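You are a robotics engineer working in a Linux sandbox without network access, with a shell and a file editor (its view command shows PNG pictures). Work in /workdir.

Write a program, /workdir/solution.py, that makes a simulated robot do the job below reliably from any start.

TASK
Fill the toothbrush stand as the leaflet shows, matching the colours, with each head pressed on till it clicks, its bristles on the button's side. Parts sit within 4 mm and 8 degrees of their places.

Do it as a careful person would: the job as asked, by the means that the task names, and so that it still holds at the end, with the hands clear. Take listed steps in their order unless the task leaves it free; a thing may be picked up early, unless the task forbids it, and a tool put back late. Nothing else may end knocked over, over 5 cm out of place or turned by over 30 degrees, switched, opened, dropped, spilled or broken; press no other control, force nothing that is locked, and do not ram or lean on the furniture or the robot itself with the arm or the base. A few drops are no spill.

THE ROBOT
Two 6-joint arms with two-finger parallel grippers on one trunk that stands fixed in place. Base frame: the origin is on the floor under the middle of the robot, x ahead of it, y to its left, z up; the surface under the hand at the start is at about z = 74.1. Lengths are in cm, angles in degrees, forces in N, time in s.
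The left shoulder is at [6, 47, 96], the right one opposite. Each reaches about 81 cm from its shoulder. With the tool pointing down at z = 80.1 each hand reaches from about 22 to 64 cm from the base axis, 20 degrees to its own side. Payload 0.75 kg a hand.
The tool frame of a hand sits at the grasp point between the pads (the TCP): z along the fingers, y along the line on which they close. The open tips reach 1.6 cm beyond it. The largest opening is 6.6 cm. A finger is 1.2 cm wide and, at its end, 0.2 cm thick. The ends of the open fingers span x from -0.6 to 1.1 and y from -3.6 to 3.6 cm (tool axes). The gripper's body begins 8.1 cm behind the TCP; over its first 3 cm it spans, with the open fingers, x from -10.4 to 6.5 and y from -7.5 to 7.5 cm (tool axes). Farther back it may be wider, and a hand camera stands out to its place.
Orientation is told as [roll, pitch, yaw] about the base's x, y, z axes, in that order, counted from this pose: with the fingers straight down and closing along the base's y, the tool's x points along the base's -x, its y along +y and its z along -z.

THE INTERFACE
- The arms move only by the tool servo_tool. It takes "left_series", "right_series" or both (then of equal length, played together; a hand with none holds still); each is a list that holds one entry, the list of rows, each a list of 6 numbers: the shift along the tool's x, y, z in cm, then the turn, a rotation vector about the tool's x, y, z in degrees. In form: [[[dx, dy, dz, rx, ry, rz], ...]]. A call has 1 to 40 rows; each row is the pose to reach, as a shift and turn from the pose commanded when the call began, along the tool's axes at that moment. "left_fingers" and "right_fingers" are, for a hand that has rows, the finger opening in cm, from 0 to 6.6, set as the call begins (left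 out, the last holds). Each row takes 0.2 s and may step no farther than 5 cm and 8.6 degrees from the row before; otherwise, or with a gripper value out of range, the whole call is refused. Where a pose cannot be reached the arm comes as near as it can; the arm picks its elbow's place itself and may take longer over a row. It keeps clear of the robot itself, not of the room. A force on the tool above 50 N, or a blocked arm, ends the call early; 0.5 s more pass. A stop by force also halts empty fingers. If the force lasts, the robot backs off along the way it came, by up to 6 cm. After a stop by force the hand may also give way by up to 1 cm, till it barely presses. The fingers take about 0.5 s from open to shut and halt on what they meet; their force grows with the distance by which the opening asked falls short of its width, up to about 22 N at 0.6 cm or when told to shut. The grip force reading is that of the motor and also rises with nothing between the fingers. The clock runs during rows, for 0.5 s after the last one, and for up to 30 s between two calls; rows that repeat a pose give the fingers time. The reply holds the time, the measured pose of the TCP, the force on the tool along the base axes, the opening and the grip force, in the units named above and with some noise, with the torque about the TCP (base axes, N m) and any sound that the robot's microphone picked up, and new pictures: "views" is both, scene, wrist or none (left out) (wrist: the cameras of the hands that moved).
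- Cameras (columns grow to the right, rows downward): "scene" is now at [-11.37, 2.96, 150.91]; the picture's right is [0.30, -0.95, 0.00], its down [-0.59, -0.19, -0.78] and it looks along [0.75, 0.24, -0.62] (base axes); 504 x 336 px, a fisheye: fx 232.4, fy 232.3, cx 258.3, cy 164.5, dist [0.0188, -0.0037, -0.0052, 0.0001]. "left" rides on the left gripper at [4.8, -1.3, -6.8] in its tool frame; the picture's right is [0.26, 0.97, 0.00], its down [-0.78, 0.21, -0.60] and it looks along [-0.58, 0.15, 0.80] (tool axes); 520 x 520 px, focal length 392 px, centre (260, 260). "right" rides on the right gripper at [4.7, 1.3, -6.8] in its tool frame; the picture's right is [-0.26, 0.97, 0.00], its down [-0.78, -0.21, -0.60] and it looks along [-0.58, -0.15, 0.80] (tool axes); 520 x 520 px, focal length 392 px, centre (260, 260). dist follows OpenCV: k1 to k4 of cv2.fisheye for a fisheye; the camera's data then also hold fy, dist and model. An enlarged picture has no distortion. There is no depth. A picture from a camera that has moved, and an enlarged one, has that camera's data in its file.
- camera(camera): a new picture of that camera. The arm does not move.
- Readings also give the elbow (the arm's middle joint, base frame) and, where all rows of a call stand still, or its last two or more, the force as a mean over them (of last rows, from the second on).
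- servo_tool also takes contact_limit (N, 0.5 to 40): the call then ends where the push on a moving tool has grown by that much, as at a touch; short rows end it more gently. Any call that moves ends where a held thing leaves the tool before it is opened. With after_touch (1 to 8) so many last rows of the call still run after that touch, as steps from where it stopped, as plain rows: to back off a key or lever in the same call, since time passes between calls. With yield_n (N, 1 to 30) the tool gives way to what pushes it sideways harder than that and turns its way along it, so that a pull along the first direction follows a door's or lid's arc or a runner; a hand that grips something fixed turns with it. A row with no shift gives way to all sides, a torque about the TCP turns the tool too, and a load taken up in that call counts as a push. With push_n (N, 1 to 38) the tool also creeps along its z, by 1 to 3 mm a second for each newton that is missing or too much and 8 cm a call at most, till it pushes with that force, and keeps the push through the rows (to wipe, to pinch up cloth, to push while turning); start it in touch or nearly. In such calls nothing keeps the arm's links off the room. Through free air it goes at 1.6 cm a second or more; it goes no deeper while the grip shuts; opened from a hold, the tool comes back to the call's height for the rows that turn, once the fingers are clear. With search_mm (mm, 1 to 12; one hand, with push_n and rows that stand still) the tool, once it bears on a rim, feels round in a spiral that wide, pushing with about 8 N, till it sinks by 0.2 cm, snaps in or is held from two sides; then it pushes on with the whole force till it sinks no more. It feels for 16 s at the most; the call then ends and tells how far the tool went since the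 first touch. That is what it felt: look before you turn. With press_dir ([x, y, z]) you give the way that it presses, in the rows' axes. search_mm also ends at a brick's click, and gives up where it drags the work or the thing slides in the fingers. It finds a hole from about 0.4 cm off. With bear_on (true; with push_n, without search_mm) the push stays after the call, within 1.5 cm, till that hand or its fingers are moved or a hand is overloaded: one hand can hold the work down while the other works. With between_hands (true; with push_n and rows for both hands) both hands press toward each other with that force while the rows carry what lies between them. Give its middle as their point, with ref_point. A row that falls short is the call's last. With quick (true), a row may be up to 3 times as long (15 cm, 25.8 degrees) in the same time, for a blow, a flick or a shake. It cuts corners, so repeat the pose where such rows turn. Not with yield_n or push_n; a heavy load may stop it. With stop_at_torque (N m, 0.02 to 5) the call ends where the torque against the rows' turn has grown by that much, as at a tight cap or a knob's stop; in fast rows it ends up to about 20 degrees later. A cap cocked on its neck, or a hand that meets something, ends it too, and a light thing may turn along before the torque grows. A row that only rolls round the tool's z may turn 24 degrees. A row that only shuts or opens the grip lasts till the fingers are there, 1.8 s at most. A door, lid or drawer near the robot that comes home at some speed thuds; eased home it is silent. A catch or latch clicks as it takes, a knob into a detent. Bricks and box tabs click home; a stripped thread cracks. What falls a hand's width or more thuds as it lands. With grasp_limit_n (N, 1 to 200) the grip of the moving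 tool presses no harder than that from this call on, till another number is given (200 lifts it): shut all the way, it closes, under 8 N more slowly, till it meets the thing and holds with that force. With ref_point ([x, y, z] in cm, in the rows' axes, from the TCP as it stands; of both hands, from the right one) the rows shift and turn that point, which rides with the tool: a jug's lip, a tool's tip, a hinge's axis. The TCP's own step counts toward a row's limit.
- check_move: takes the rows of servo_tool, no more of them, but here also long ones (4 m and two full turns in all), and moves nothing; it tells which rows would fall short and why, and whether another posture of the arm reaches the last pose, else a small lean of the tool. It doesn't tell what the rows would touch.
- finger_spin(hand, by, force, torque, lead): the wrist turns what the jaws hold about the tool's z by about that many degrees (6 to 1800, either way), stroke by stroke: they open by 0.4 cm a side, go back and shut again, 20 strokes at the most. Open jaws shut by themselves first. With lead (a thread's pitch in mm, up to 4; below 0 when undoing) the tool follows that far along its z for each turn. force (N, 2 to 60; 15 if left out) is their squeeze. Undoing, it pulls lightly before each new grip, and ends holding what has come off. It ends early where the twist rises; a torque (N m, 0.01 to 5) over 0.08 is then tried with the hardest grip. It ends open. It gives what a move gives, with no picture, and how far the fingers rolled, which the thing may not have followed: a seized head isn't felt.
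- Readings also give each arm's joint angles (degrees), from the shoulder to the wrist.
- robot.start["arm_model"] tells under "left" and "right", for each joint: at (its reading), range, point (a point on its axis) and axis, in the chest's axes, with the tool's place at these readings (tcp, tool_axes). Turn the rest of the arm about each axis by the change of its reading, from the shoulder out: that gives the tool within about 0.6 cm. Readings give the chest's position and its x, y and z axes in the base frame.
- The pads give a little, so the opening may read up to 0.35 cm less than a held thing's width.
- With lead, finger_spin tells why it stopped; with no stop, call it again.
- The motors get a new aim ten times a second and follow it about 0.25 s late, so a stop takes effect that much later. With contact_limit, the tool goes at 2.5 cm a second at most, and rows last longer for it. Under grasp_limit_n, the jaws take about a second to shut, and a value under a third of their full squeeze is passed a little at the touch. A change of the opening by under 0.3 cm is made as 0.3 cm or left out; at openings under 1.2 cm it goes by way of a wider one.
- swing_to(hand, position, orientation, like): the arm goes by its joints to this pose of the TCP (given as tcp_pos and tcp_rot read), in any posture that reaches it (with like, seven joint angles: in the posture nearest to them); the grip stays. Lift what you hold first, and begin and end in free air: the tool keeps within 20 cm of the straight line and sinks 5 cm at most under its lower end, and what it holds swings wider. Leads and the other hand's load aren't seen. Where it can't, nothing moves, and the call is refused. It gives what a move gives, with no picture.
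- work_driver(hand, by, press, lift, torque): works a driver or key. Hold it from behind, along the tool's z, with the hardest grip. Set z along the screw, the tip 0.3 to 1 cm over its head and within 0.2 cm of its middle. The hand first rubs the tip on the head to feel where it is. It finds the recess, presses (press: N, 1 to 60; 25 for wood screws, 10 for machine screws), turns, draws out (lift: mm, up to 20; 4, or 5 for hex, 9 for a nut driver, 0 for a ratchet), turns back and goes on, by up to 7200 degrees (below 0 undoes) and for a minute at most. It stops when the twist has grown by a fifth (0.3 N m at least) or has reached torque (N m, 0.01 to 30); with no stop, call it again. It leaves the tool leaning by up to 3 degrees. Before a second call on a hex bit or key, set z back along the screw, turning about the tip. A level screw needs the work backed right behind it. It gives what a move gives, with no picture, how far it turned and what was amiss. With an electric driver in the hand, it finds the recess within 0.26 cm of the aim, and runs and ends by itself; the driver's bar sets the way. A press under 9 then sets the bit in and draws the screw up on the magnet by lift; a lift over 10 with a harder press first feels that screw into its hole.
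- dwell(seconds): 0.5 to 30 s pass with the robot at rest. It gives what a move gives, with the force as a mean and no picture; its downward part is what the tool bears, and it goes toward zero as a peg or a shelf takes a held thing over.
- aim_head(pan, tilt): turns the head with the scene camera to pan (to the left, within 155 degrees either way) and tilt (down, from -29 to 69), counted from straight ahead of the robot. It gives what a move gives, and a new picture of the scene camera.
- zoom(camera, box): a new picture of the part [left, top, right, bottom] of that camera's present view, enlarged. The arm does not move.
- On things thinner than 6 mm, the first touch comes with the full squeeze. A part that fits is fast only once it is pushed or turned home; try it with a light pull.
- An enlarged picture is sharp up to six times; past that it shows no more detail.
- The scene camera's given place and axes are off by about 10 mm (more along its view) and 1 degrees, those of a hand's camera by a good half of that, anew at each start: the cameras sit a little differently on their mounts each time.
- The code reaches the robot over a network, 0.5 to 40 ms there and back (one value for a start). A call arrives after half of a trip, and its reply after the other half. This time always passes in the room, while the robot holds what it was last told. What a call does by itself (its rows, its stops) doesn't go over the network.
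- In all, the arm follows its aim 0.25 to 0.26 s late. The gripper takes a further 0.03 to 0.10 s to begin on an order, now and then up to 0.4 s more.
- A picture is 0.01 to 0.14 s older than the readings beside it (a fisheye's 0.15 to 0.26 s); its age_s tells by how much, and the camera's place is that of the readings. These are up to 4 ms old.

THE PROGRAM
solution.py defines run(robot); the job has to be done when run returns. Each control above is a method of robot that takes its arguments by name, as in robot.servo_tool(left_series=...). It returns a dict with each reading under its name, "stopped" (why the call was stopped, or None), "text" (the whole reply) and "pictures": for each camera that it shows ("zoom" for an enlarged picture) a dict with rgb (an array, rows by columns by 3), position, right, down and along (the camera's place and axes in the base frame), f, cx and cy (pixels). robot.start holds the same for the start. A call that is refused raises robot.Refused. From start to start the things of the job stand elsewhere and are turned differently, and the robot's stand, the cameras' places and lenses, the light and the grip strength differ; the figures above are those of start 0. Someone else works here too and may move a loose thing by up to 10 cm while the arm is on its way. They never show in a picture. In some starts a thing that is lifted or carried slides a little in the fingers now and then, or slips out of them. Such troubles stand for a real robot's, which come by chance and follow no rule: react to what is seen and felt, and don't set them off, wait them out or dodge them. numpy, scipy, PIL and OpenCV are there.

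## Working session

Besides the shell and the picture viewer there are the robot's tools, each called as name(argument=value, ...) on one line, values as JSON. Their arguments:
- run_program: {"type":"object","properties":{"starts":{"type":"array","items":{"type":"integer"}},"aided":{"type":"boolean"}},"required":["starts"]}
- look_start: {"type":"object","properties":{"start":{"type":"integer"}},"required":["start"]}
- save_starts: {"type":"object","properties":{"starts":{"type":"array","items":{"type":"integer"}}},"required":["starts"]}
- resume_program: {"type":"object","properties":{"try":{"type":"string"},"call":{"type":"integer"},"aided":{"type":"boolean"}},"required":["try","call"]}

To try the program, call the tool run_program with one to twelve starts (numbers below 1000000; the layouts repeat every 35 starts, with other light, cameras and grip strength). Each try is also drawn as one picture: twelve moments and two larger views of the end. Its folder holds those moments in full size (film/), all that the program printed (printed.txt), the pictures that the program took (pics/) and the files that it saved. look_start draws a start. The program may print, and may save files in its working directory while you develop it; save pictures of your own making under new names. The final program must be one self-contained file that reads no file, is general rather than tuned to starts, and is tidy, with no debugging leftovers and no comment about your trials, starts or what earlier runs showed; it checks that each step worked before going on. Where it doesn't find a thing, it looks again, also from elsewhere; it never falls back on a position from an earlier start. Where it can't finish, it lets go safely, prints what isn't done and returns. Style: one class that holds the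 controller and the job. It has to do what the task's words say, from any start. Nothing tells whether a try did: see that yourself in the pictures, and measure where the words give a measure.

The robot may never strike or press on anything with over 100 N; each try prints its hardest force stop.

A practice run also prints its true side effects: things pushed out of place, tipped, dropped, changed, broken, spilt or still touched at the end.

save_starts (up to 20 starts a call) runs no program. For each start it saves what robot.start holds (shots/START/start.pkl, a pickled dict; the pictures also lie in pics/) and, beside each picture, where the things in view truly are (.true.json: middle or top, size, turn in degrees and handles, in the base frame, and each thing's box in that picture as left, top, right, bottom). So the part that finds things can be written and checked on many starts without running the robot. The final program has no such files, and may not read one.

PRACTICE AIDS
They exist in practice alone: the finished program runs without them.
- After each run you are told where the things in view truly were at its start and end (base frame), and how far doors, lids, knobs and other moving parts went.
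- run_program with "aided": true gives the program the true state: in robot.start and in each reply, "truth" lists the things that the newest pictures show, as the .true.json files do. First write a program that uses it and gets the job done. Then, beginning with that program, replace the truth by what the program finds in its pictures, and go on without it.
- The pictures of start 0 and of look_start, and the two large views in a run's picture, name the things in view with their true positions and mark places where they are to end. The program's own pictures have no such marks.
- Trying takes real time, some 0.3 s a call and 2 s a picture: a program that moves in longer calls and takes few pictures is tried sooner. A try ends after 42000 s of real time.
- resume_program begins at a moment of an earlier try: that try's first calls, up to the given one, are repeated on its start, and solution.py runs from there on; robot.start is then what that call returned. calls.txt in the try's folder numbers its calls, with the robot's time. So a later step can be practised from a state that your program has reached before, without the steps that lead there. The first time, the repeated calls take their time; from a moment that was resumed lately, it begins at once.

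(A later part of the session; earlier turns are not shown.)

```bash
cd /workdir; cat src/c_vision.py src/f_find.py
```

```text
# ---------------------------------------------------------------------------- pictures

def camera_pose(picture):
    axes = np.array([picture['right'], picture['down'], picture['along']]).T
    return twist(np.r_[picture['position'], Rotation.from_matrix(axes).as_rotvec(degrees=True)])


def project(view, points, pose=None):
    pose = view.pose if pose is None else pose
    seen = (points - pose[:3, 3]) @ pose[:3, :3]
    return seen[..., :2] / np.maximum(seen[..., 2:], 0.01) * view.f + view.centre


def rays(view, pixels):
    flat = (np.asarray(pixels, float) - view.centre) / view.f
    return flat @ view.pose[:3, :2].T + view.pose[:3, 2]


def at_height(view, pixels, height):
    ray = rays(view, pixels)
    return view.pose[:3, 3] + ray * (height - view.pose[Z, 3]) / np.minimum(ray[..., 2:], -0.01)


def in_frame(view, pixels, border):
    return ((pixels > border) & (pixels < np.array(view.rgb.shape[1::-1]) - 1 - border)).all(-1)


def sample(image, pixels):
    """The image's values at pixel places given as an array of at least two dimensions."""
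    places = pixels.reshape(-1, pixels.shape[-2], 2).astype(np.float32)
    values = cv2.remap(image, places, None, cv2.INTER_LINEAR, borderMode=cv2.BORDER_REPLICATE)
    return values.reshape(pixels.shape[:-1] + image.shape[2:])


def blur(image, sigma):
    return cv2.GaussianBlur(image.astype(np.float32), (0, 0), sigma)


def match_stand(view, height):
    """The likeness, pose and size of the best match for the stand with its top at that height."""
    step = 0.4
    xs, ys = np.arange(15, 85, step), np.arange(-55, 55, step)
    level = project(view, grid(xs, ys, [height])).reshape(len(xs), len(ys), 2)
    image = sample(np.log(blur(view.rgb.mean(2), 2) + 20), level)
    span = np.arange(-42, 43) * step
    around, best = grid(span, span, [0]), (-1,)
    for yaw, size in itertools.product(np.arange(-40, 41, 2.0), np.arange(0.85, 1.16, 0.03)):
        local = apply(turn(Z, -yaw), around)[:, :2] / size
        outside = (np.abs(local - (np.mean(STAND_X), 0)) - (np.ptp(STAND_X) / 2, STAND_Y[1])).max(1)
        hole = (norm(local[:, None] - HOLES[:, :2], axis=2) < HOLES[:, 2]).any(1)
        pattern = np.where(outside < 0, 1 - 0.8 * hole, 0)
        pattern = np.where(outside < 1, pattern - pattern[outside < 1].mean(), 0)
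        match = cv2.filter2D(image, -1, (pattern / np.abs(pattern).sum()).reshape(len(span), -1))
        i, j = np.unravel_index(match.argmax(), match.shape)
        if match[i, j] > best[0]:
            best = match[i, j], shift(xs[i], ys[j], height) @ turn(Z, yaw), size
    return best


def sight_holes(view, pose, reach):
    """The camera's pose against the stand of unit size, from the rims of its holes.

    The search begins within reach pixels of the given pose.  Gives the pose and a matrix that
    weighs departures from it, or None where too little of the rims is seen.
    """
    rims, grey = hole_rims(), view.rgb.mean(2)
    soft, moves, best = np.log(blur(grey, 1.5) + 20), grid(*[np.arange(-reach, reach + 1, 3)] * 2)[:, None], (-1,)
    for roll, closer in itertools.product(np.linspace(-1, 1, 5) * reach / 12, np.linspace(-1, 1, 3) * reach / 50):
        guess = pose @ twist([0, 0, closer, 0, 0, roll])
        outer, inner = (sample(soft, project(view, hole_rims(g)[::2], guess) + moves) for g in (0.5, -0.5))
        score = np.clip(outer - inner, -0.3, 0.3).mean(1)
        if score.max() > best[0]:
            best = score.max(), guess, moves[score.argmax()]
    _, pose, move = best
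    wanted = project(view, rims, pose) + move
    pose = pose @ twist(least_squares(
        lambda x: np.r_[0.05 * (project(view, rims, pose @ twist(x)) - wanted).ravel(), x[:3]], np.zeros(6)).x)
    light, rows = blur((grey / 255) ** 2.2, 0.6), np.arange(len(rims))
    for width in (8, 5, 3, 2):
        pixels = project(view, rims, pose)
        loops = pixels.reshape(len(HOLES), -1, 2)
        normal = unit((np.roll(loops, 1, 1) - np.roll(loops, -1, 1)).reshape(-1, 2)[:, ::-1] * (1, -1))
        steps = np.arange(-width - 1, width + 1.1, 0.5)
        line = sample(light, pixels[:, None] + steps[:, None] * normal[:, None])
        rise = line[:, 4:] - line[:, :-4]
        k = np.clip(rise.argmax(1), 1, rise.shape[1] - 2)
        before, peak, after = (rise[rows, k + i] for i in (-1, 0, 1))
        offset = steps[k + 2] + np.clip((before - after) / (before - 2 * peak + after - 1e-9), -2, 2) / 4
        edge = pixels + normal * offset[:, None]
        good = (peak > 0.12 * line[rows, k + 4]) & in_frame(view, edge, 3)
        if good.sum() < 100:
            return None
        fit = least_squares(lambda x: ((project(view, rims, pose @ twist(x)) - edge) * normal).sum(1)[good] + x[6],
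                            np.zeros(7), loss='cauchy', f_scale=width / 6)
        pose = pose @ twist(fit.x)
    if (np.abs(fit.fun) < 0.6).sum() < 130:
        return None
    spread = 0.04 * inv(fit.jac.T @ fit.jac)[:6, :6] + np.diag([0.02] * 3 + [0.03] * 3) ** 2
    return Record(pose=pose, weight=np.linalg.cholesky(inv(spread)).T)


# Hue, its half-range and the saturation from which a colour counts.
HUES = {'red': (4, 11, 0.42), 'orange': (24, 8, 0.5), 'yellow': (48, 9, 0.45), 'green': (122, 16, 0.25),
        'teal': (176, 14, 0.27), 'blue': (-140, 12, 0.38), 'purple': (-98, 14, 0.25), 'pink': (-25, 17, 0.22)}


def likeness(rgb, colour):
    """How well white-balanced pixels match a colour, from 0 to 1."""
    red, green, blue = np.moveaxis(rgb, -1, 0)
    value = np.maximum(np.maximum(red, green), blue) + 8
    a, b = (red - (green + blue) / 2) / value, 0.866 * (green - blue) / value
    saturation, cyan, cool = np.hypot(a, b), 0.707 * (b - a), -0.707 * (a + b)
    if colour in HUES:
        hue, spread, least = HUES[colour]
        off = np.abs((np.degrees(np.arctan2(b, a)) - hue + 180) % 360 - 180)
        return ramp(off, 1.9 * spread, spread) * ramp(saturation, 0.55 * least, least)
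    if colour == 'bristle':
        return ramp(cyan, 0.015, 0.045) * ramp(cool, -0.03, 0.08) * ramp(saturation, 0.5, 0.4)
    pale = ramp(saturation, 0.33, 0.22) * ramp(value, 40, 75)
    haze = pale * ramp(cyan, 0, 0.022) * ramp(cool, -0.04, 0.03)
    return haze if colour == 'haze' else (pale + haze) / 2 if colour in ('clear', 'cuff') else pale


def likenesses(rgb, colours):
    """The same for rows of pixels that each have their own colour."""
    match = np.zeros(rgb.shape[:-1])
    for colour in np.unique(colours):
        match[colours == colour] = likeness(rgb[colours == colour], colour)
    return match


def exposed(shape, pose, view, points, blockers):
    """Which points of a part the part itself leaves in sight, and which of these the view shows."""
    eye, world = view.pose[:3, 3], apply(pose, points)
    bare = ~hidden(shape.solids, apply(inv(pose), eye), points, -0.03)
    return bare, bare & in_frame(view, project(view, world), 3) & ~hidden(blockers + view.robot, eye, world, 0.12)


def outline(shape, pose, view, blockers):
    """The contours and colour seams that a part shows in a view, each with the colour on its inner side."""
    edges, axes = shape.edges, pose[:3, :3].T
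    toward = apply(inv(pose), view.pose[:3, 3]) - edges.at
    facing, next_facing = ((normal * toward).sum(1) > 0 for normal in (edges.normal, edges.next_normal))
    contour = (facing != next_facing) & edges.convex
    i = np.flatnonzero(contour | (facing & next_facing & edges.seam))
    bare, shown = exposed(shape, pose, view, edges.at[i], blockers)
    i = i[shown]
    points = apply(pose, edges.at[i])
    pixels = project(view, points)
    tangent = project(view, points + edges.along[i] @ axes) - pixels
    outward = np.where(contour[i, None], edges.normal[i] + edges.next_normal[i], edges.across[i]) @ axes
    normal = unit(tangent[:, ::-1] * (1, -1))
    normal *= np.sign(((project(view, points + 0.05 * outward) - pixels) * normal).sum(1))[:, None]
    return Record(points=points, pixels=pixels, normal=normal, weight=np.minimum(norm(tangent, axis=1) / 3, 1),
                  colour=np.where(facing[i], edges.colour[i], edges.next_colour[i]), share=len(i) / max(bare.sum(), 1))


def edge_marks(view, line, scale, reach):
    """The likeliest edges across an outline within reach: their offsets in cm and their merits."""
    step = max(1.0, 0.04 * scale)
    count = int(reach * scale / step) + 5
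    places = line.pixels[:, None] + np.arange(-count, count + 1)[:, None] * step * line.normal[:, None]
    aside = 1.3 * step * line.normal[:, None, ::-1] * (1, -1)
    left, middle, right = (sample(view.colours, places + k * aside) for k in (-1, 0, 1))
    rgb = (left + middle + right) / 3

    def contrast(change):
        return 1.45 * norm(change - 0.6 * change.mean(-1, keepdims=True), axis=-1)

    light = rgb ** 1.5
    rise = contrast(light[:, 2:] - light[:, :-2])
    before, peak, after = rise[:, :-2], rise[:, 1:-1], rise[:, 2:]
    strength = contrast(np.log((rgb[:, 3:-1] + 15) / (rgb[:, 1:-3] + 15)))
    skew = contrast(np.log((left + 15) / (right + 15)))[:, 2:-2]
    match, vivid = likenesses(rgb, line.colour), np.isin(line.colour, list(HUES))[:, None]
    inner, outer = match[:, :-4], match[:, 4:]
    merit = (peak > before) * (peak >= after) * strength ** 2 / (strength ** 2 + 0.05 * strength + 0.04 ** 2 + skew ** 2)
    merit *= np.where(vivid, (0.2 + 0.8 * inner) * (1 - 0.6 * outer), (0.4 + 0.6 * inner) * (1 - 0.15 * outer))
    offset = (np.arange(2 - count, count - 1) + np.clip((before - after) / (before - 2 * peak + after - 1e-6) / 2, -1, 1))
    best = np.argsort(-merit, axis=1)[:, :5]
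    return np.take_along_axis(offset, best, 1) * step / scale, np.take_along_axis(merit, best, 1)


def gather_marks(shape, pose, pivot, views, blockers, reach):
    """The edge marks of all views, with how the outline follows a twist about the pivot and a shift of each view."""
    columns, pivot = [], pose @ pivot
    for n, view in enumerate(views):
        line = outline(shape, pose, view, blockers)
        if len(line.points) < 4:
            continue
        scale = view.f / np.median((line.points - view.pose[:3, 3]) @ view.pose[:3, 2])
        slope = np.c_[line.normal, ((view.centre - line.pixels) / view.f * line.normal).sum(1)] @ view.pose[:3, :3].T
        follow = np.zeros((len(slope), 6 + 2 * len(views)))
        follow[:, :3], follow[:, 6 + 2 * n:8 + 2 * n] = slope @ pivot[:3, :3], line.normal
        follow[:, 3:6] = np.radians(np.cross(line.points - pivot[:3, 3], slope) @ pivot[:3, :3])
        columns.append((follow, *edge_marks(view, line, scale, reach), line.weight,
                        np.full(len(slope), np.hypot(0.6 / scale, 0.035)), [line.share]))
    return joined(columns, 'follow', 'offset', 'merit', 'weight', 'noise', 'share') if columns else None


def colour_match(shape, pose, views, blockers):
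    """The share of a part's surface in sight that has the colour it should."""
    faces, matched, total = shape.faces, 0, 1e-9
    for view in views:
        facing = (unit(apply(inv(pose), view.pose[:3, 3]) - faces.at) * faces.normal).sum(1)
        i = np.flatnonzero(facing > 0.4)
        i = i[::len(i) // 120 + 1]
        i = i[exposed(shape, pose, view, faces.at[i], blockers)[1]]
        if len(i):
            rgb = sample(view.colours, project(view, apply(pose, faces.at[i])))
            weight = faces.area[i] * facing[i] * np.where(np.isin(faces.colour[i], [*HUES, 'bristle']), 4, 1)
            matched, total = matched + weight @ likenesses(rgb, faces.colour[i]), total + weight.sum()
    return matched / total


def fit_part(shape, guess, views, blockers, spread, pivot=None):
    """The pose near the guess in which a part's outline best meets the edges in the views.

    spread tells how far off the guess may be, along and about the axes of the pivot, a pose on the part.
    The result has the pose, how well edges and colours agree (0 to 1), how many whole outlines
    were in sight, and what doubt is left (as spread).
    """
    pivot = shift(UP * shape.height / 2) if pivot is None else pivot
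    distances = [norm(view.pose[:3, 3] - guess[:3, 3]) for view in views]
    spread = np.r_[spread, np.repeat(0.015 + 0.0007 * np.array(distances), 2)]
    lever = max(norm(shape.corners - pivot[:3, 3], axis=1).max() * spread[3:5].max(), shape.radius * spread[5])
    reach = min(2 * np.hypot(spread[:3].max(), np.radians(lever)), 2.2)
    pose, random = guess, np.random.default_rng(0)
    for scope, tries in ((reach, 400), (max(reach / 2.5, 0.25), 40), (0.2, 1)):
        marks = gather_marks(shape, pose, pivot, views, blockers, scope)
        if marks is None:
            return Record(pose=guess, edges=0.0, colours=0.0, seen=0.0, evidence=0.0, doubt=spread[:6])
        so_far = np.r_[untwist(inv(guess @ pivot) @ pose @ pivot), np.zeros(2 * len(views))]

        def agreement(steps, slack):
            misses = marks.offset - (steps @ marks.follow.T)[..., None]
            merit = marks.merit * np.exp(-0.5 * (misses / np.hypot(marks.noise, slack)[:, None]) ** 2)
            return misses, merit, merit.max(2) @ marks.weight - 0.7 * (((steps + so_far) / spread) ** 2).sum(1)

        steps = random.normal(0, spread * min(scope / reach, 1), (tries, len(spread)))
        steps[0] = steps[:, 6:] = 0
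        steps = steps[np.argsort(-agreement(steps, scope / 6)[2])[:12]]
        for slack in scope * np.array([0.2, 0.15, 0.1, 0.07, 0.04, 0, 0]):
            misses, merit, _ = agreement(steps, slack)
            pull = merit ** 3 + 1e-30
            weighted = (0.4 * merit.max(2) * marks.weight / (marks.noise ** 2 + slack ** 2))[:, None] * marks.follow.T
            stiffness = weighted @ marks.follow + np.diag(spread ** -2)
            force = weighted @ ((pull * misses).sum(2) / pull.sum(2))[..., None] - ((steps + so_far) / spread ** 2)[..., None]
            steps = steps + np.linalg.solve(stiffness, force)[..., 0]
        _, merit, score = agreement(steps, 0)
        best = score.argmax()
        pose = pose @ pivot @ twist(steps[best]) @ inv(pivot)
    edges = merit[best].max(1) @ marks.weight / marks.weight.sum()
    return Record(pose=pose, edges=edges, evidence=(edges - 0.25) * marks.weight.sum(), seen=marks.share.sum(),
                  colours=colour_match(shape, pose, views, blockers), doubt=np.sqrt(np.diag(inv(stiffness[best])))[:6])


def middle_run(flags, start):
    """The first and last index of the run of true flags round start."""
    breaks = np.r_[-1, np.flatnonzero(~flags), len(flags)]
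    return breaks[breaks < start].max() + 1, breaks[breaks > start].min() - 1


def feature_points(views):
    """Points in space where distinct features of the views meet."""
    sift, matcher, points = cv2.SIFT_create(600), cv2.BFMatcher(), [np.zeros((0, 3))]
    features = [sift.detectAndCompute(cv2.cvtColor(view.rgb, cv2.COLOR_RGB2GRAY), None) for view in views]
    for (a, (keys_a, traits_a)), (b, (keys_b, traits_b)) in itertools.combinations(zip(views, features), 2):
        base = b.pose[:3, 3] - a.pose[:3, 3]
        if min(len(keys_a), len(keys_b)) < 2 or not 7 < norm(base) < 40:
            continue
        pairs = [m for m, rival in matcher.knnMatch(traits_a, traits_b, k=2) if m.distance < 0.8 * rival.distance]
        if pairs:
            ray_a = unit(rays(a, [keys_a[m.queryIdx].pt for m in pairs]))
            ray_b = unit(rays(b, [keys_b[m.trainIdx].pt for m in pairs]))
            across = np.cross(ray_a, ray_b)
            depth = (np.cross(base, ray_b) * across).sum(1) / ((across ** 2).sum(1) + 1e-9)
            good = (np.abs(unit(across) @ base) < 0.12) & (norm(across, axis=1) > 0.15) & (depth > 10)
            points.append((a.pose[:3, 3] + depth[:, None] * ray_a)[good])
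    return np.vstack(points)

    # ------------------------------------------------------------------------ finding the parts

    def list_parts(self, views):
        """The parts in the leaflet's order; the dots on the stand's front give each brush its colour."""
        tints, votes = ('blue', 'pink', 'green', 'yellow'), np.zeros((4, 4))
        for hole, view in itertools.product(range(4), views):
            dot = self.on_stand(grid([STAND_X[0] - 0.05], HOLES[hole, Y] + np.linspace(-0.6, 0.6, 5), np.linspace(-2, -0.7, 5)))
            pixels = project(view, dot)
            shown = in_frame(view, pixels, 2) & ~hidden(self.screens + view.robot, view.pose[:3, 3], dot, 0)
            votes[hole] += [likeness(sample(view.colours, pixels), tint) @ shown for tint in tints]
        order = max(itertools.permutations(range(4)), key=lambda order: votes[range(4), order].sum())
        wanted = [(kind, None, 4 + n) for n, kind in enumerate(('tube', 'floss', 'timer', 'mug'))]
        wanted += [(kind, tints[order[hole]], hole) for kind in ('handle', 'ring') for hole in range(4)]
        wanted += [(kind, None, None) for kind in ('head', 'cover') for _ in range(4)]
        self.parts = [Record(kind=kind, tint=tint, hole=hole, name=f'{tint} {kind}' if tint else kind, pose=None, done=False,
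                             failures=0, ends_sure=0.0, place=LOOSE, shape=make_shape(kind, tint, self.size))
                      for kind, tint, hole in wanted]

    def fit(self, part, guess, views, spread, pivot=None):
        """Fits a part in those of the views that show it best and from the most different sides."""
        blockers = self.screens + self.part_solids([part])
        if len(views) > 6:
            axis = apply(guess, np.outer(np.linspace(0.1, 1, 5), UP * part.shape.height))
            eyes = np.array([view.pose[:3, 3] for view in views]) - axis[2]
            worth = np.array([view.f * (in_frame(view, project(view, axis), 10)
                                        & ~hidden(blockers + view.robot, view.pose[:3, 3], axis, 0)).mean() ** 2
                              for view in views]) / norm(eyes, axis=1).clip(25)
            chosen = []
            for _ in range(6):
                best = worth.argmax()
                chosen.append(views[best])
                worth *= ramp(angle_between(eyes, eyes[best]), -15, 35)
                worth[best] = -1
            views = chosen
        fit = fit_part(part.shape, guess, views, blockers, np.array(spread, float), pivot)
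        fit.quality = fit.edges * fit.colours * ramp(fit.seen, 0, 0.8)
        return fit

    def colour_map(self, colour, views):
        """A function that gives, for a height, how well the views agree on that colour over the table."""
        known, layers, maps = [p for p in self.parts if p.pose is not None], [], {}
        for view in views:
            small = view.colours[::2, ::2]
            lattice = np.stack(np.meshgrid(*(np.arange(5, n, 10) for n in view.rgb.shape[1::-1])), -1)
            floor = at_height(view, lattice.reshape(-1, 2), self.mat_top + 8)
            free = ~hidden(view.robot, view.pose[:3, 3], floor, 0.1).reshape(lattice.shape[:2])
            free = cv2.resize(free.astype(np.float32), small.shape[1::-1])
            for part in known:
                pixels = project(view, apply(part.pose, part.shape.corners * (1.12, 1.12, 1)))
                if np.abs(pixels).max() < 5000:
                    cv2.fillConvexPoly(free, cv2.convexHull((pixels / 2).round().astype(np.int32)), 0)
            layers.append(np.dstack([likeness(small, colour) * free, free]) * (1 if view.arm else 2))

        def at(height):
            height = round(height / CELL) * CELL
            if height not in maps:
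                total, cells = 0, np.array([[CELL, 0, AREA[0, X]], [0, CELL, AREA[0, Y]], [0, 0, height], [0, 0, 1]])
                counts = np.round((AREA[1] - AREA[0]) / CELL).astype(int)
                index = np.dstack([*np.indices(counts), np.ones(counts)])
                for view, layer in zip(views, layers):
                    pixels = project(view, index @ cells[:3].T).astype(np.float32) / 2
                    total = total + cv2.remap(layer, pixels.clip(-9, 9999), None, cv2.INTER_LINEAR)
                maps[height] = total[..., 0] / (total[..., 1] + 1)
            return maps[height]
        return at

    def guesses(self, part, views):
        """Resting poses of a part that put its telltale colour where the views show that colour, best first."""
        colour, marks, radius = TELLTALES[part.kind]
        level, found = self.colour_map(part.tint if colour == 'tint' else colour, views), []
        marks, soft = self.size * np.insert(np.array(marks, float), Y, 0, axis=1), 0.55 * radius / CELL
        taken = self.screens + self.part_solids([part])
        for rest, floor in itertools.product(ways_to_rest(part.shape), (self.table_top, self.mat_top, self.stand[Z, 3])):
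            score = 0
            for x, y, z in apply(rest, marks):
                layer = level(floor + z)
                score = score + cv2.warpAffine(layer, np.c_[np.eye(2), [-y / CELL, -x / CELL]], layer.shape[::-1]) ** 0.5
            score = (score / len(marks)) ** 2
            score = blur(score, soft) - 0.5 * blur(score, 3 * soft)
            for cell in np.argwhere((score > max(0.03, 0.4 * score.max())) & (score == cv2.dilate(score, np.ones((7, 7))))):
                found.append((score[tuple(cell)] * (1.2 if rest[Z, Z] > 0.9 else 1), shift(*(AREA[0] + CELL * cell), floor) @ rest, floor))
        poses = []
        for _, pose, floor in sorted(found, key=lambda entry: -entry[0])[:300]:
            axis = apply(pose, np.outer((0.2, 0.5, 0.8), UP * part.shape.height))
            borne = floor < self.stand[Z, 3] or gap(self.screens[:1], axis[1:2] * (1, 1, 0) + floor * UP, 1)[0] < 0.5
            if borne and gap(taken, axis, 3).min() > 0.4 * min(part.shape.radius, part.shape.height / 3):
                poses.append(pose)
        return poses

    def detect(self, part, views):
        """The best fit of a part anywhere on the table, or None."""
        poses, best, tried = self.guesses(part, views), None, []
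        middle = UP * part.shape.height / 2
        for pose in poses:
            if any(norm(apply(pose, middle) - apply(old, middle)) < 1.3 and norm(untwist(inv(old) @ pose)[3:]) < 35 for old in tried):
                continue
            tried.append(pose)
            lean = 25 if part.kind == 'ring' else 9
            fit = self.fit(part, pose, views, (0.4, 0.4, 0.5, lean, lean, 15))
            if best is None or fit.quality > best.quality:
                best = fit
            if len(tried) >= (4 if best.quality > 0.45 else 14 if best.quality > 0.33 else 30):
                break
        if best and part.kind in KEYED:
            best = max((self.fit(part, best.pose @ turn(Z, yaw), views, (0.15, 0.15, 0.15, 2, 2, 20))
                        for yaw in range(0, KEYED[part.kind], 40)), key=lambda fit: fit.evidence)
        return best if best and best.quality > 0.02 else None

    def detect_missing(self, views):
        """Looks for every part whose place isn't known."""
        missing = sorted((p for p in self.parts if p.pose is None), key=lambda p: list(TELLTALES).index(p.kind))
        for part in missing:
            fit = self.detect(part, views)
            part.pose = fit.pose if fit else None
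        for part in missing:
            if part.pose is not None:
                fit = self.fit(part, part.pose, views, (0.15, 0.15, 0.15, 3, 3, 5))
                part.pose, part.place, part.ends_sure = fit.pose, LOOSE, 0.0
                self.tell_ends(part, views)
                if fit.quality < 0.16:
                    part.pose = None

    def foot_evidence(self, part, pose, views):
        """What speaks for a cover's cuff, or a timer's reddish sand, being at the foot of this pose."""
        if part.kind == 'cover':
            return self.fit(part, pose, views, (0.3, 0.3, 0.3, 3, 3, 5)).quality
        bulbs, blockers = apply(pose, np.outer((2.1, 5.9), self.size * UP)), self.screens + self.part_solids([part])
        return sum(np.log(sample(blur(view.colours, 2), project(view, bulbs))[0] + 10) @ (1, -0.55, -0.45) for view in views
                   if (in_frame(view, project(view, bulbs), 3) & ~hidden(blockers + view.robot, view.pose[:3, 3], bulbs, 0.2)).all())

    def tell_ends(self, part, views):
        """Weighs up which way round a cover or timer lies.  Tells whether its pose had to be turned over."""
        if part.kind not in ('cover', 'timer') or self.stands(part):
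            return False
        turned = part.pose @ shift(part.shape.height * UP) @ turn(X, 180)
        sure = part.ends_sure + self.foot_evidence(part, part.pose, views) - self.foot_evidence(part, turned, views)
        part.pose, part.ends_sure = turned if sure < 0 else part.pose, abs(sure)
        return sure < 0
```

```bash
cd /workdir; cat src/d_motion.py src/z_dev.py src/zz_full.py src/zz_stuck.py; cat tools/ed.py tools/ev.py
```

```text
class StandFiller:
    """The controller and the job.  A step that doesn't work out raises RuntimeError."""

    def __init__(self, robot):
        self.robot = robot
        self.readings, self.clicked = dict(robot.start), False
        self.random = np.random.default_rng(1)
        self.arms = [self.new_arm('left', -1), self.new_arm('right', 1)]
        self.lens = robot.start['pictures']['scene']
        self.scene_mount, self.white = np.eye(4), {}
        self.stand, self.size = None, 1.0
        self.mat = self.mat_top = self.table_top = None
        self.screens, self.ground, self.pegs, self.unknown = [], [], [], []
        self.parts, self.faults = [], []

    def new_arm(self, name, sign):
        shoulder = shift(SHOULDER * (1, sign, 1))
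        arm = Record(name=name, sign=sign, shoulder=shoulder, base=shoulder, offsets=np.zeros(6), mount=np.eye(4),
                     load=None, way_back=None, lens=self.robot.start['pictures'][name])
        self.lose_track(arm)
        arm.camera = inv(arm.command) @ camera_pose(arm.lens)
        return arm

    # ------------------------------------------------------------------------ moving

    def call(self, control, **arguments):
        try:
            reply = getattr(self.robot, control)(**arguments)
        except self.robot.Refused as refusal:
            raise RuntimeError(f'{control} was refused ({refusal})') from refusal
        self.readings.update(reply)
        self.clicked |= any(line.startswith('heard') and ('snap' in line or 'click' in line) for line in reply['text'].splitlines())
        return reply

    def other(self, arm):
        return self.arms[arm is self.arms[0]]

    def read_pose(self, arm):
        """The tool's pose as the motors tell it."""
        roll, pitch, yaw = self.readings[f'{arm.name}_tcp_rot']
        return shift(self.readings[f'{arm.name}_tcp_pos']) @ turn(Z, yaw) @ turn(Y, pitch) @ turn(X, roll) @ turn(Y, 180)

    def joints(self, arm):
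        return np.delete(self.readings[f'{arm.name}_joint angles'], 2).astype(float)

    def width(self, arm):
        return self.readings[f'{arm.name}_width']

    def told(self, arm, joints):
        """The pose that has to be commanded to get these joints."""
        return arm.shoulder @ links(arm.sign, joints)[2]

    def true(self, arm, joints):
        """The pose that the tool truly has at these joints."""
        return arm.base @ links(arm.sign, joints + arm.offsets)[2]

    def joints_for(self, arm, tool):
        return solve_joints(arm.sign, inv(arm.base) @ tool) - arm.offsets

    def correction(self, arm, joints):
        return self.true(arm, joints) @ inv(self.told(arm, joints))

    def tool(self, arm):
        """Where the tool truly is."""
        return self.correction(arm, self.joints(arm)) @ self.read_pose(arm)

    def aim(self, arm):
        """Where the tool was sent."""
        return self.true(arm, arm.target)

    def drive(self, arm, path, opening=None, **options):
        """Sends the arm through the postures, one to a row."""
        commands = []
        for joints in path:
            arm.lead, arm.target = np.clip(arm.lead + 5 * (joints - arm.target), *joint_lead(joints)), joints
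            commands.append(self.told(arm, joints + arm.lead))
        if opening is not None:
            options[f'{arm.name}_fingers'] = float(opening)
        for batch in np.array_split(commands, (len(commands) + 39) // 40):
            rows = [untwist(inv(arm.command) @ pose).tolist() for pose in batch]
            reply = self.call('servo_tool', **{f'{arm.name}_series': [rows]}, **options)
            arm.command = batch[-1]
            if reply['stopped'] or 'out of reach' in reply['text']:
                self.lose_track(arm)
                raise RuntimeError(f"the {arm.name} arm stopped early ({reply['stopped'] or 'out of reach'})")
        return reply

    def lose_track(self, arm):
        """Notes that the commanded pose, from which rows count, is only known to be near the one read."""
        arm.command, arm.target, arm.lead, arm.adrift = self.read_pose(arm), self.joints(arm), np.zeros(6), True

    def anchor(self, arm):
        """Makes the commanded pose known again.  Only in free air."""
        if arm.adrift:
            self.lose_track(arm)
            position, orientation, angles = (list(map(float, self.readings[f'{arm.name}_{key}']))
                                             for key in ('tcp_pos', 'tcp_rot', 'joint angles'))
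            self.call('swing_to', hand=arm.name, position=position, orientation=orientation, like=angles)
            arm.adrift = False

    def sweep(self, arm, stops, opening=None):
        """Goes by the joints through the stops."""
        path, here = [], arm.target
        for there in stops:
            tools = self.told(arm, np.linspace(here, there, 21))
            steps = np.array([untwist(inv(a) @ b) for a, b in zip(tools, tools[1:])])
            pace = max(norm(steps[:, :3], axis=1).max() / (3.2 if arm.load else 4.2), norm(steps[:, 3:], axis=1).max() / 7.5,
                       np.abs(there - here).max() / 200)
            path += [*(here + eased(20 * pace + 1) * (there - here)), there]
            here = there
        self.drive(arm, path, opening)

    def glide(self, arm, *stops, pace=0.9):
        """Sends the tool along straight lines through the poses, by pace cm a row at most."""
        path, here = [], self.aim(arm)
        for there in stops:
            step = untwist(inv(here) @ there)
            path += [here @ twist(part) for part in eased(max(norm(step[:3]) / pace, norm(step[3:]) / 4)) * step]
            here = there
        return self.drive(arm, self.joints_for(arm, np.array(path + [here])))

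    def creep(self, arm, goal, point=(0, 0, 0), pace=0.5):
        """Glides to a pose, making up for what a point that rides with the tool has so far fallen short."""
        miss = apply(self.aim(arm), point) - apply(self.tool(arm), point)
        return self.glide(arm, shift(miss) @ goal, pace=pace)

    def open_fingers(self, arm, opening):
        self.drive(arm, [arm.target] * 4, opening)

    def shut_fingers(self, arm, squeeze):
        self.drive(arm, [arm.target] * 8, 0, grasp_limit_n=squeeze)

    def arm_solids(self, arm, camera=True):
        upper, fore, _ = (arm.base @ link for link in links(arm.sign, self.joints(arm) + arm.offsets))
        tool = self.tool(arm)
        solids = placed(HAND_BODY + HAND_CAMERA * camera, tool) + placed(LIMB, fore) + placed(LIMB, upper)
        for side, finger in zip((-1, 1), FINGERS):
            solids += placed(finger, tool @ shift(0, side * self.width(arm) / 2, 0))
        return solids

    def part_solids(self, but=()):
        return [s for part in self.parts if part.pose is not None and not any(part is p for p in but)
                for s in placed(part.shape.solids, part.pose)]

    def obstacles(self, arm, but=()):
        return (TRUNK + self.screens + self.ground + self.pegs + self.unknown + self.arm_solids(self.other(arm))
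                + self.part_solids([arm.load, *but]))

    def clearance(self, arm, joints, balls, obstacles, limit):
        """The least room between the obstacles and the arm, with those balls on its tool, for each posture.

        The trunk counts once more where the motors take the tool to be, since the robot goes by that.
        """
        _, fore, tool = (arm.base @ link for link in links(arm.sign, joints + arm.offsets))
        centres = np.concatenate([apply(tool, balls[:, :3]), apply(fore, LIMB_BALLS[:, :3])], -2)
        radii = np.r_[balls[:, 3], LIMB_BALLS[:, 3]]
        to_trunk = gap(TRUNK, apply(self.told(arm, joints), balls[:, :3]), balls[:, 3] + limit) - balls[:, 3]
        return np.minimum((gap(obstacles, centres, radii + limit) - radii).min(-1), to_trunk.min(-1))

    def route(self, arm, goal, opening):
        """Stops that lead from the present joints to the goal, clear of everything."""
        obstacles, balls = self.obstacles(arm), np.vstack([hand_balls(w) for w in {opening, self.width(arm)}])
        if arm.load:
            held = arm.load.shape.balls
            balls = np.vstack([balls, np.c_[apply(arm.hold, held[:, :3]), held[:, 3]]])
        ends = np.array([self.joints(arm), goal])
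        tools = self.true(arm, ends)
        inward = unit((arm.base[:3, 3] - tools[:, :3, 3]) * (1, 1, 0))
        detours = np.vstack([self.joints_for(arm, shift(UP * up + inward * back) @ tools)
                             for up in (3, 6, 10, 15, 21, 28) for back in (0, 5, 12)])
        detours = np.vstack([detours, detours + self.random.normal(0, 6, detours.shape)])
        nodes = np.vstack([ends, detours[joint_room(detours) > 0]])
        end_room = self.clearance(arm, ends, balls, obstacles, 2.0) - 0.25

        def length(a, b):
            return norm((nodes[a] - nodes[b]) * (1.1, 1.1, 0.8, 0.35, 0.4, 0.25))

        def free(a, b):
            path = np.linspace(nodes[a], nodes[b], int(length(a, b)) + 3)
            from_ends = norm(self.true(arm, path)[:, None, :3, 3] - tools[:, :3, 3], axis=2)
            needed = np.minimum((end_room + 0.2 * np.maximum(from_ends - 3, 0)).min(1), 1.7)
            return (self.clearance(arm, path, balls, obstacles, 2.0) >= needed).all()

        queue, reached = [(0.0, 0.0, [0])], set()
        while queue:
            _, cost, path = heapq.heappop(queue)
            if path[-1] in reached or (len(path) > 1 and not free(*path[-2:])):
                continue
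            if path[-1] == 1:
                return nodes[path[1:]]
            reached.add(path[-1])
            for node in set(range(len(nodes))) - reached:
                so_far = cost + length(path[-1], node) + 8
                heapq.heappush(queue, (so_far + length(node, 1), so_far, path + [node]))
        raise RuntimeError(f'no clear way for the {arm.name} arm')

    def travel(self, arm, goal, opening=None):
        self.anchor(arm)
        self.sweep(arm, self.route(arm, goal, self.width(arm) if opening is None else opening), opening)

    def rise(self, arm):
        """Goes straight up over everything that may stand on the table, as far as the arm can."""
        path = self.joints_for(arm, shift(0, 0, np.arange(0, self.mat_top + 20 - self.aim(arm)[Z, 3], 1.5)) @ self.aim(arm))
        if len(path):
            room = self.clearance(arm, path, hand_balls(self.width(arm)), self.obstacles(arm), 1.0)
            steps = np.cumprod((joint_room(path) > 0) & (room > room[0] - 0.3)).sum()
            if steps > 1:
                self.glide(arm, self.true(arm, path[steps - 1]))

    def park(self, arm):
        if np.abs(self.joints(arm) - arm.rest).max() > 3:
            self.travel(arm, arm.rest)
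        if not arm.load and self.width(arm) < WIDEST - 0.4:
            self.open_fingers(arm, WIDEST)


import pickle, time, traceback, os
np.set_printoptions(precision=2, suppress=True, linewidth=200)
class Dev(StandFiller):
    def __init__(s, robot):
        if robot.start['time_s']>0: robot.start['pictures']={k:dict(right=(1,0,0),down=(0,1,0),along=(0,0,1),position=(0,0,0)) for k in('left','right','scene')}
        super().__init__(robot); s.log = []; s.store = []; s.t0=time.time(); s.out=open('dev.txt','w'); s.tr=[]
        s.rec('start', {}, robot.start)
    def say(s,*a): print('#%d %.0fs'%(len(s.log)-1,s.readings['time_s']),*a,file=s.out,flush=True)
    def rec(s, name, kw, r):
        d = {k: v for k, v in r.items() if k != 'pictures'}
        d['pictures'] = {k: {a: b for a, b in v.items() if a != 'rgb'} for k, v in r.get('pictures', {}).items()}
        s.log.append((name, kw, d, time.time()))
        if name not in ('zoom','camera'): s.tr=[]
        s.tr+=r.get('truth') or []
    def call(s, control, **kw):
        r = super().call(control, **kw); s.rec(control, kw, r)
        extra = [t for t in r['text'].split('\n') if not t.startswith(('time_s', 'left_', 'right_', 'chest', 'head ', 'stops so far', 'left joints', 'right joints'))]
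        if extra and control not in ('zoom', 'camera','aim_head'): s.say(control, extra)
        return r
    def photo(s, arm=None, box=None):
        v = super().photo(arm, box); v.n = len(s.log) - 1; return v
    def panorama(s):
        v = super().panorama(); v.file = 'pano%d.jpg' % v.n; cv2.imwrite(v.file, v.rgb[..., ::-1],[1,97,cv2.IMWRITE_JPEG_SAMPLING_FACTOR,cv2.IMWRITE_JPEG_SAMPLING_FACTOR_444]); return v
    def slim(s, v):
        if not hasattr(v,'slim'): v.slim=Record(**{k: (x.name if k == 'arm' and x else x) for k, x in vars(v).items() if k in ('f','centre','pose','told','joints','robot','arm','n','file','sight')})
        return v.slim
    def save(s): pickle.dump(s.log, open('log.pkl', 'wb')); pickle.dump(s.store, open('store.pkl', 'wb'))
    def state(s):
        d={k:v for k,v in vars(s).items() if k not in ('robot','log','store','t0','out','tr','cur','fits','arms','parts','readings')}
        d['arms']=[{k:(next(i for i,p in enumerate(s.parts) if p is v) if k=='load' and v else v) for k,v in vars(a).items()} for a in s.arms]
        d['parts']=[{k:v for k,v in vars(p).items() if k!='shape'} for p in s.parts]; d['readings']={k:v for k,v in s.readings.items() if k not in('pictures','truth')}
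        return d
    def keep(s,what,views=(),**more): s.store.append(Record(what=what,n=len(s.log)-1,state=s.state(),views=[s.slim(v) for v in views],truth=list(s.tr),**more))
    def index(s,part): return next(i for i,p in enumerate(s.parts) if p is part)
    def fmt(s,P): return '%s tilt %.1f yaw %.0f'%(P[:3,3],angle_between(P[:3,2],UP),np.degrees(np.arctan2(P[1,0],P[0,0])))
    def fit(s,*a):
        f=super().fit(*a); s.fits=getattr(s,'fits',[])[-9:]+[f]; return f
    def measure(s,part,views,*a):
        s.keep('measure',views,part=s.index(part),args=a); P=part.pose; s.fits=[]; ok=super().measure(part,views,*a)
        f=next((f for f in s.fits if f.pose is part.pose),None) or max(s.fits,key=lambda f:f.quality); s.store[-1].fit=f if ok else None
        s.say('  measure',part.name,len(views),'d' if ok else 'NONE',untwist(inv(P)@f.pose),'e%.2f c%.2f s%.1f'%(f.edges,f.colours,f.seen))
        return ok
    def tell_ends(s,part,views):
        r=super().tell_ends(part,views)
        if part.ends_sure and not s.stands(part): s.say('  ends',part.name,r,'%.2f'%part.ends_sure)
        return r
    def detect_missing(s,views):
        s.keep('detect',views); m=[p for p in s.parts if p.pose is None]; super().detect_missing(views)
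        s.say('detect',len(views),'views:','; '.join('%s %s'%(p.name,'MISSING' if p.pose is None else s.fmt(p.pose) if len(m)<9 else '') for p in m if len(m)<9 or p.pose is None))
    def carry(s,m):
        s.keep('carry'); s.cur=m.part; s.say('CARRY',m.part.name,m.arm.name,'cost %.1f'%m.cost,'grip h%.1f tilt %.0f'%(m.grip[2,3],angle_between(-m.grip[:3,2],UP)),'from',s.fmt(m.part.pose)); super().carry(m)
    def recover(s,arm): s.say('TROUBLE',traceback.format_exc().split('\n')[-2]); super().recover(arm)
    def glide(s,arm,*stops,**kw):
        r=super().glide(arm,*stops,**kw); who=traceback.extract_stack()[-2].name
        if who=='lift': s.say('    lift',s.tool(arm)[:3,3]-s.p0,r[arm.name+'_force'])
        if who in('hover','lower','press'):
            P=s.tool(arm)@arm.hold; s.say('   ',who,P[:3,3]-s.place.pose[:3,3],untwist(inv(s.place.pose)@P)[3:].round(1),r[arm.name+'_force'])
        return r
    def creep(s,arm,goal,*a,**k):
        r=super().creep(arm,goal,*a,**k); s.say('    creep',untwist(inv(goal)@s.tool(arm)),r[arm.name+'_force']); return r
    def shut_fingers(s,arm,f):
        super().shut_fingers(arm,f); s.p0=s.tool(arm)[:3,3]; s.say('  width %.2f'%(s.width(arm)/s.size),f,s.readings[arm.name+'_gripper_force'])
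    def put(s,arm,place,**k): s.place=place; s.keep('put'); s.say(' put',place.hole,s.fmt(place.pose)); super().put(arm,place,**k)
    def check_place(s,part,place):
        try: super().check_place(part,place)
        finally:
            if place.hole is not None: s.say(' SITS',part.name,part.done,None if part.pose is None else untwist(inv(place.pose)@part.pose))

def restore(s,d):
    vars(s).update({k:v for k,v in d.items() if k not in('arms','parts','readings')}); s.readings=dict(d['readings']); shapes={}
    for p in d['parts']:
        if (p['kind'],p['tint']) not in shapes: shapes[p['kind'],p['tint']]=make_shape(p['kind'],p['tint'],s.size)
    s.parts=[Record(**p,shape=shapes[p['kind'],p['tint']]) for p in d['parts']]
    for a,b in zip(s.arms,d['arms']):
        vars(a).update(b); a.load=None if a.load is None else s.parts[a.load]
    return s

def run(robot):
    d = Job(robot)
    try: d.work()
    except BaseException: d.say(traceback.format_exc()); print(traceback.format_exc()[-300:])
    finally: d.keep('end'); d.say('cpu %.0f real %.0f'%(time.process_time(),time.time()-d.t0)); d.save()

class Job(Dev):
    def resume(s,d,what,n):
        r0=dict(s.readings); restore(s,[e for e in pickle.load(open('/workdir/runs/%s/store.pkl'%d,'rb')) if e.what==what and e.n==n][0].state); s.readings.update(r0)
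    def work(s):
        super().work(); s.say('END',s.faults)
    def work(s):
        s.resume('018_start9','put',691)
        arm=s.arms[0]
        def rep(t): r=s.readings; print(t,s.foot(arm),r['left_force'],r['left_wrist_torque'],s.width(arm),s.joints(arm)-arm.target-arm.lead)
        rep('start')
        s.photo(s.arms[1]); s.photo(arm); s.photo()
        for a in s.arms: s.photo(a,s.zoom_box(a,s.foot(arm)+grid((-2,2),(-2,2),(-1,2))))
        s.call('dwell',seconds=5); rep('dwell')
        s.glide(arm,shift(-1.2*UP)@s.aim(arm)); rep('down')
        s.glide(arm,shift(2*UP)@s.aim(arm)); rep('up')
        s.glide(arm,shift(-2*UP)@s.aim(arm)); rep('down')
        s.drive(arm,[arm.target]*8,0,grasp_limit_n=8); rep('soft')
        s.glide(arm,shift(2*UP)@s.aim(arm)); rep('up')
def sub(p,*pairs):
    p='/workdir/src/'+[f for f in __import__('os').listdir('/workdir/src') if f.startswith(p+'_') or f==p+'.py'][0] if '/' not in p else p
    s=open(p).read()
    for a,b in zip(pairs[::2],pairs[1::2]):
        if isinstance(a,tuple):
            assert s.count(a[0])==1,(p,a,s.count(a[0])); i=s.index(a[0]); j=s.index(a[1],i+1) if a[1] else len(s); s=s[:i]+b+s[j:]
        else:
            assert s.count(a)==1,(p,a,s.count(a)); s=s.replace(a,b)
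    open(p,'w').write(s)
import sys; sys.path.insert(0,'/workdir/tools')
from rv import *
def yaw(P): return np.degrees(np.arctan2(P[1,0],P[0,0]))
def events(runs,kind,first=True):
    """measure events; tag: rest (untouched), held, set (after put)"""
    for d in runs:
        touched=set()
        for e in store(d):
            if e.what!='measure': continue
            p=e.state['parts'][e.part]; held=any(a['load']==e.part for a in e.state['arms'])
            if held: touched.add(e.part)
            e.tag='held' if held else 'set' if e.part in touched else 'rest'; e.d=d; e.id='%s/%d'%(d.split('start')[-1],e.n)
            if p['kind']==kind or kind is None: yield e
def R(n): return sorted(glob.glob('/workdir/runs/%03d_start*'%n),key=lambda s:int(s.split('start')[-1]))
```

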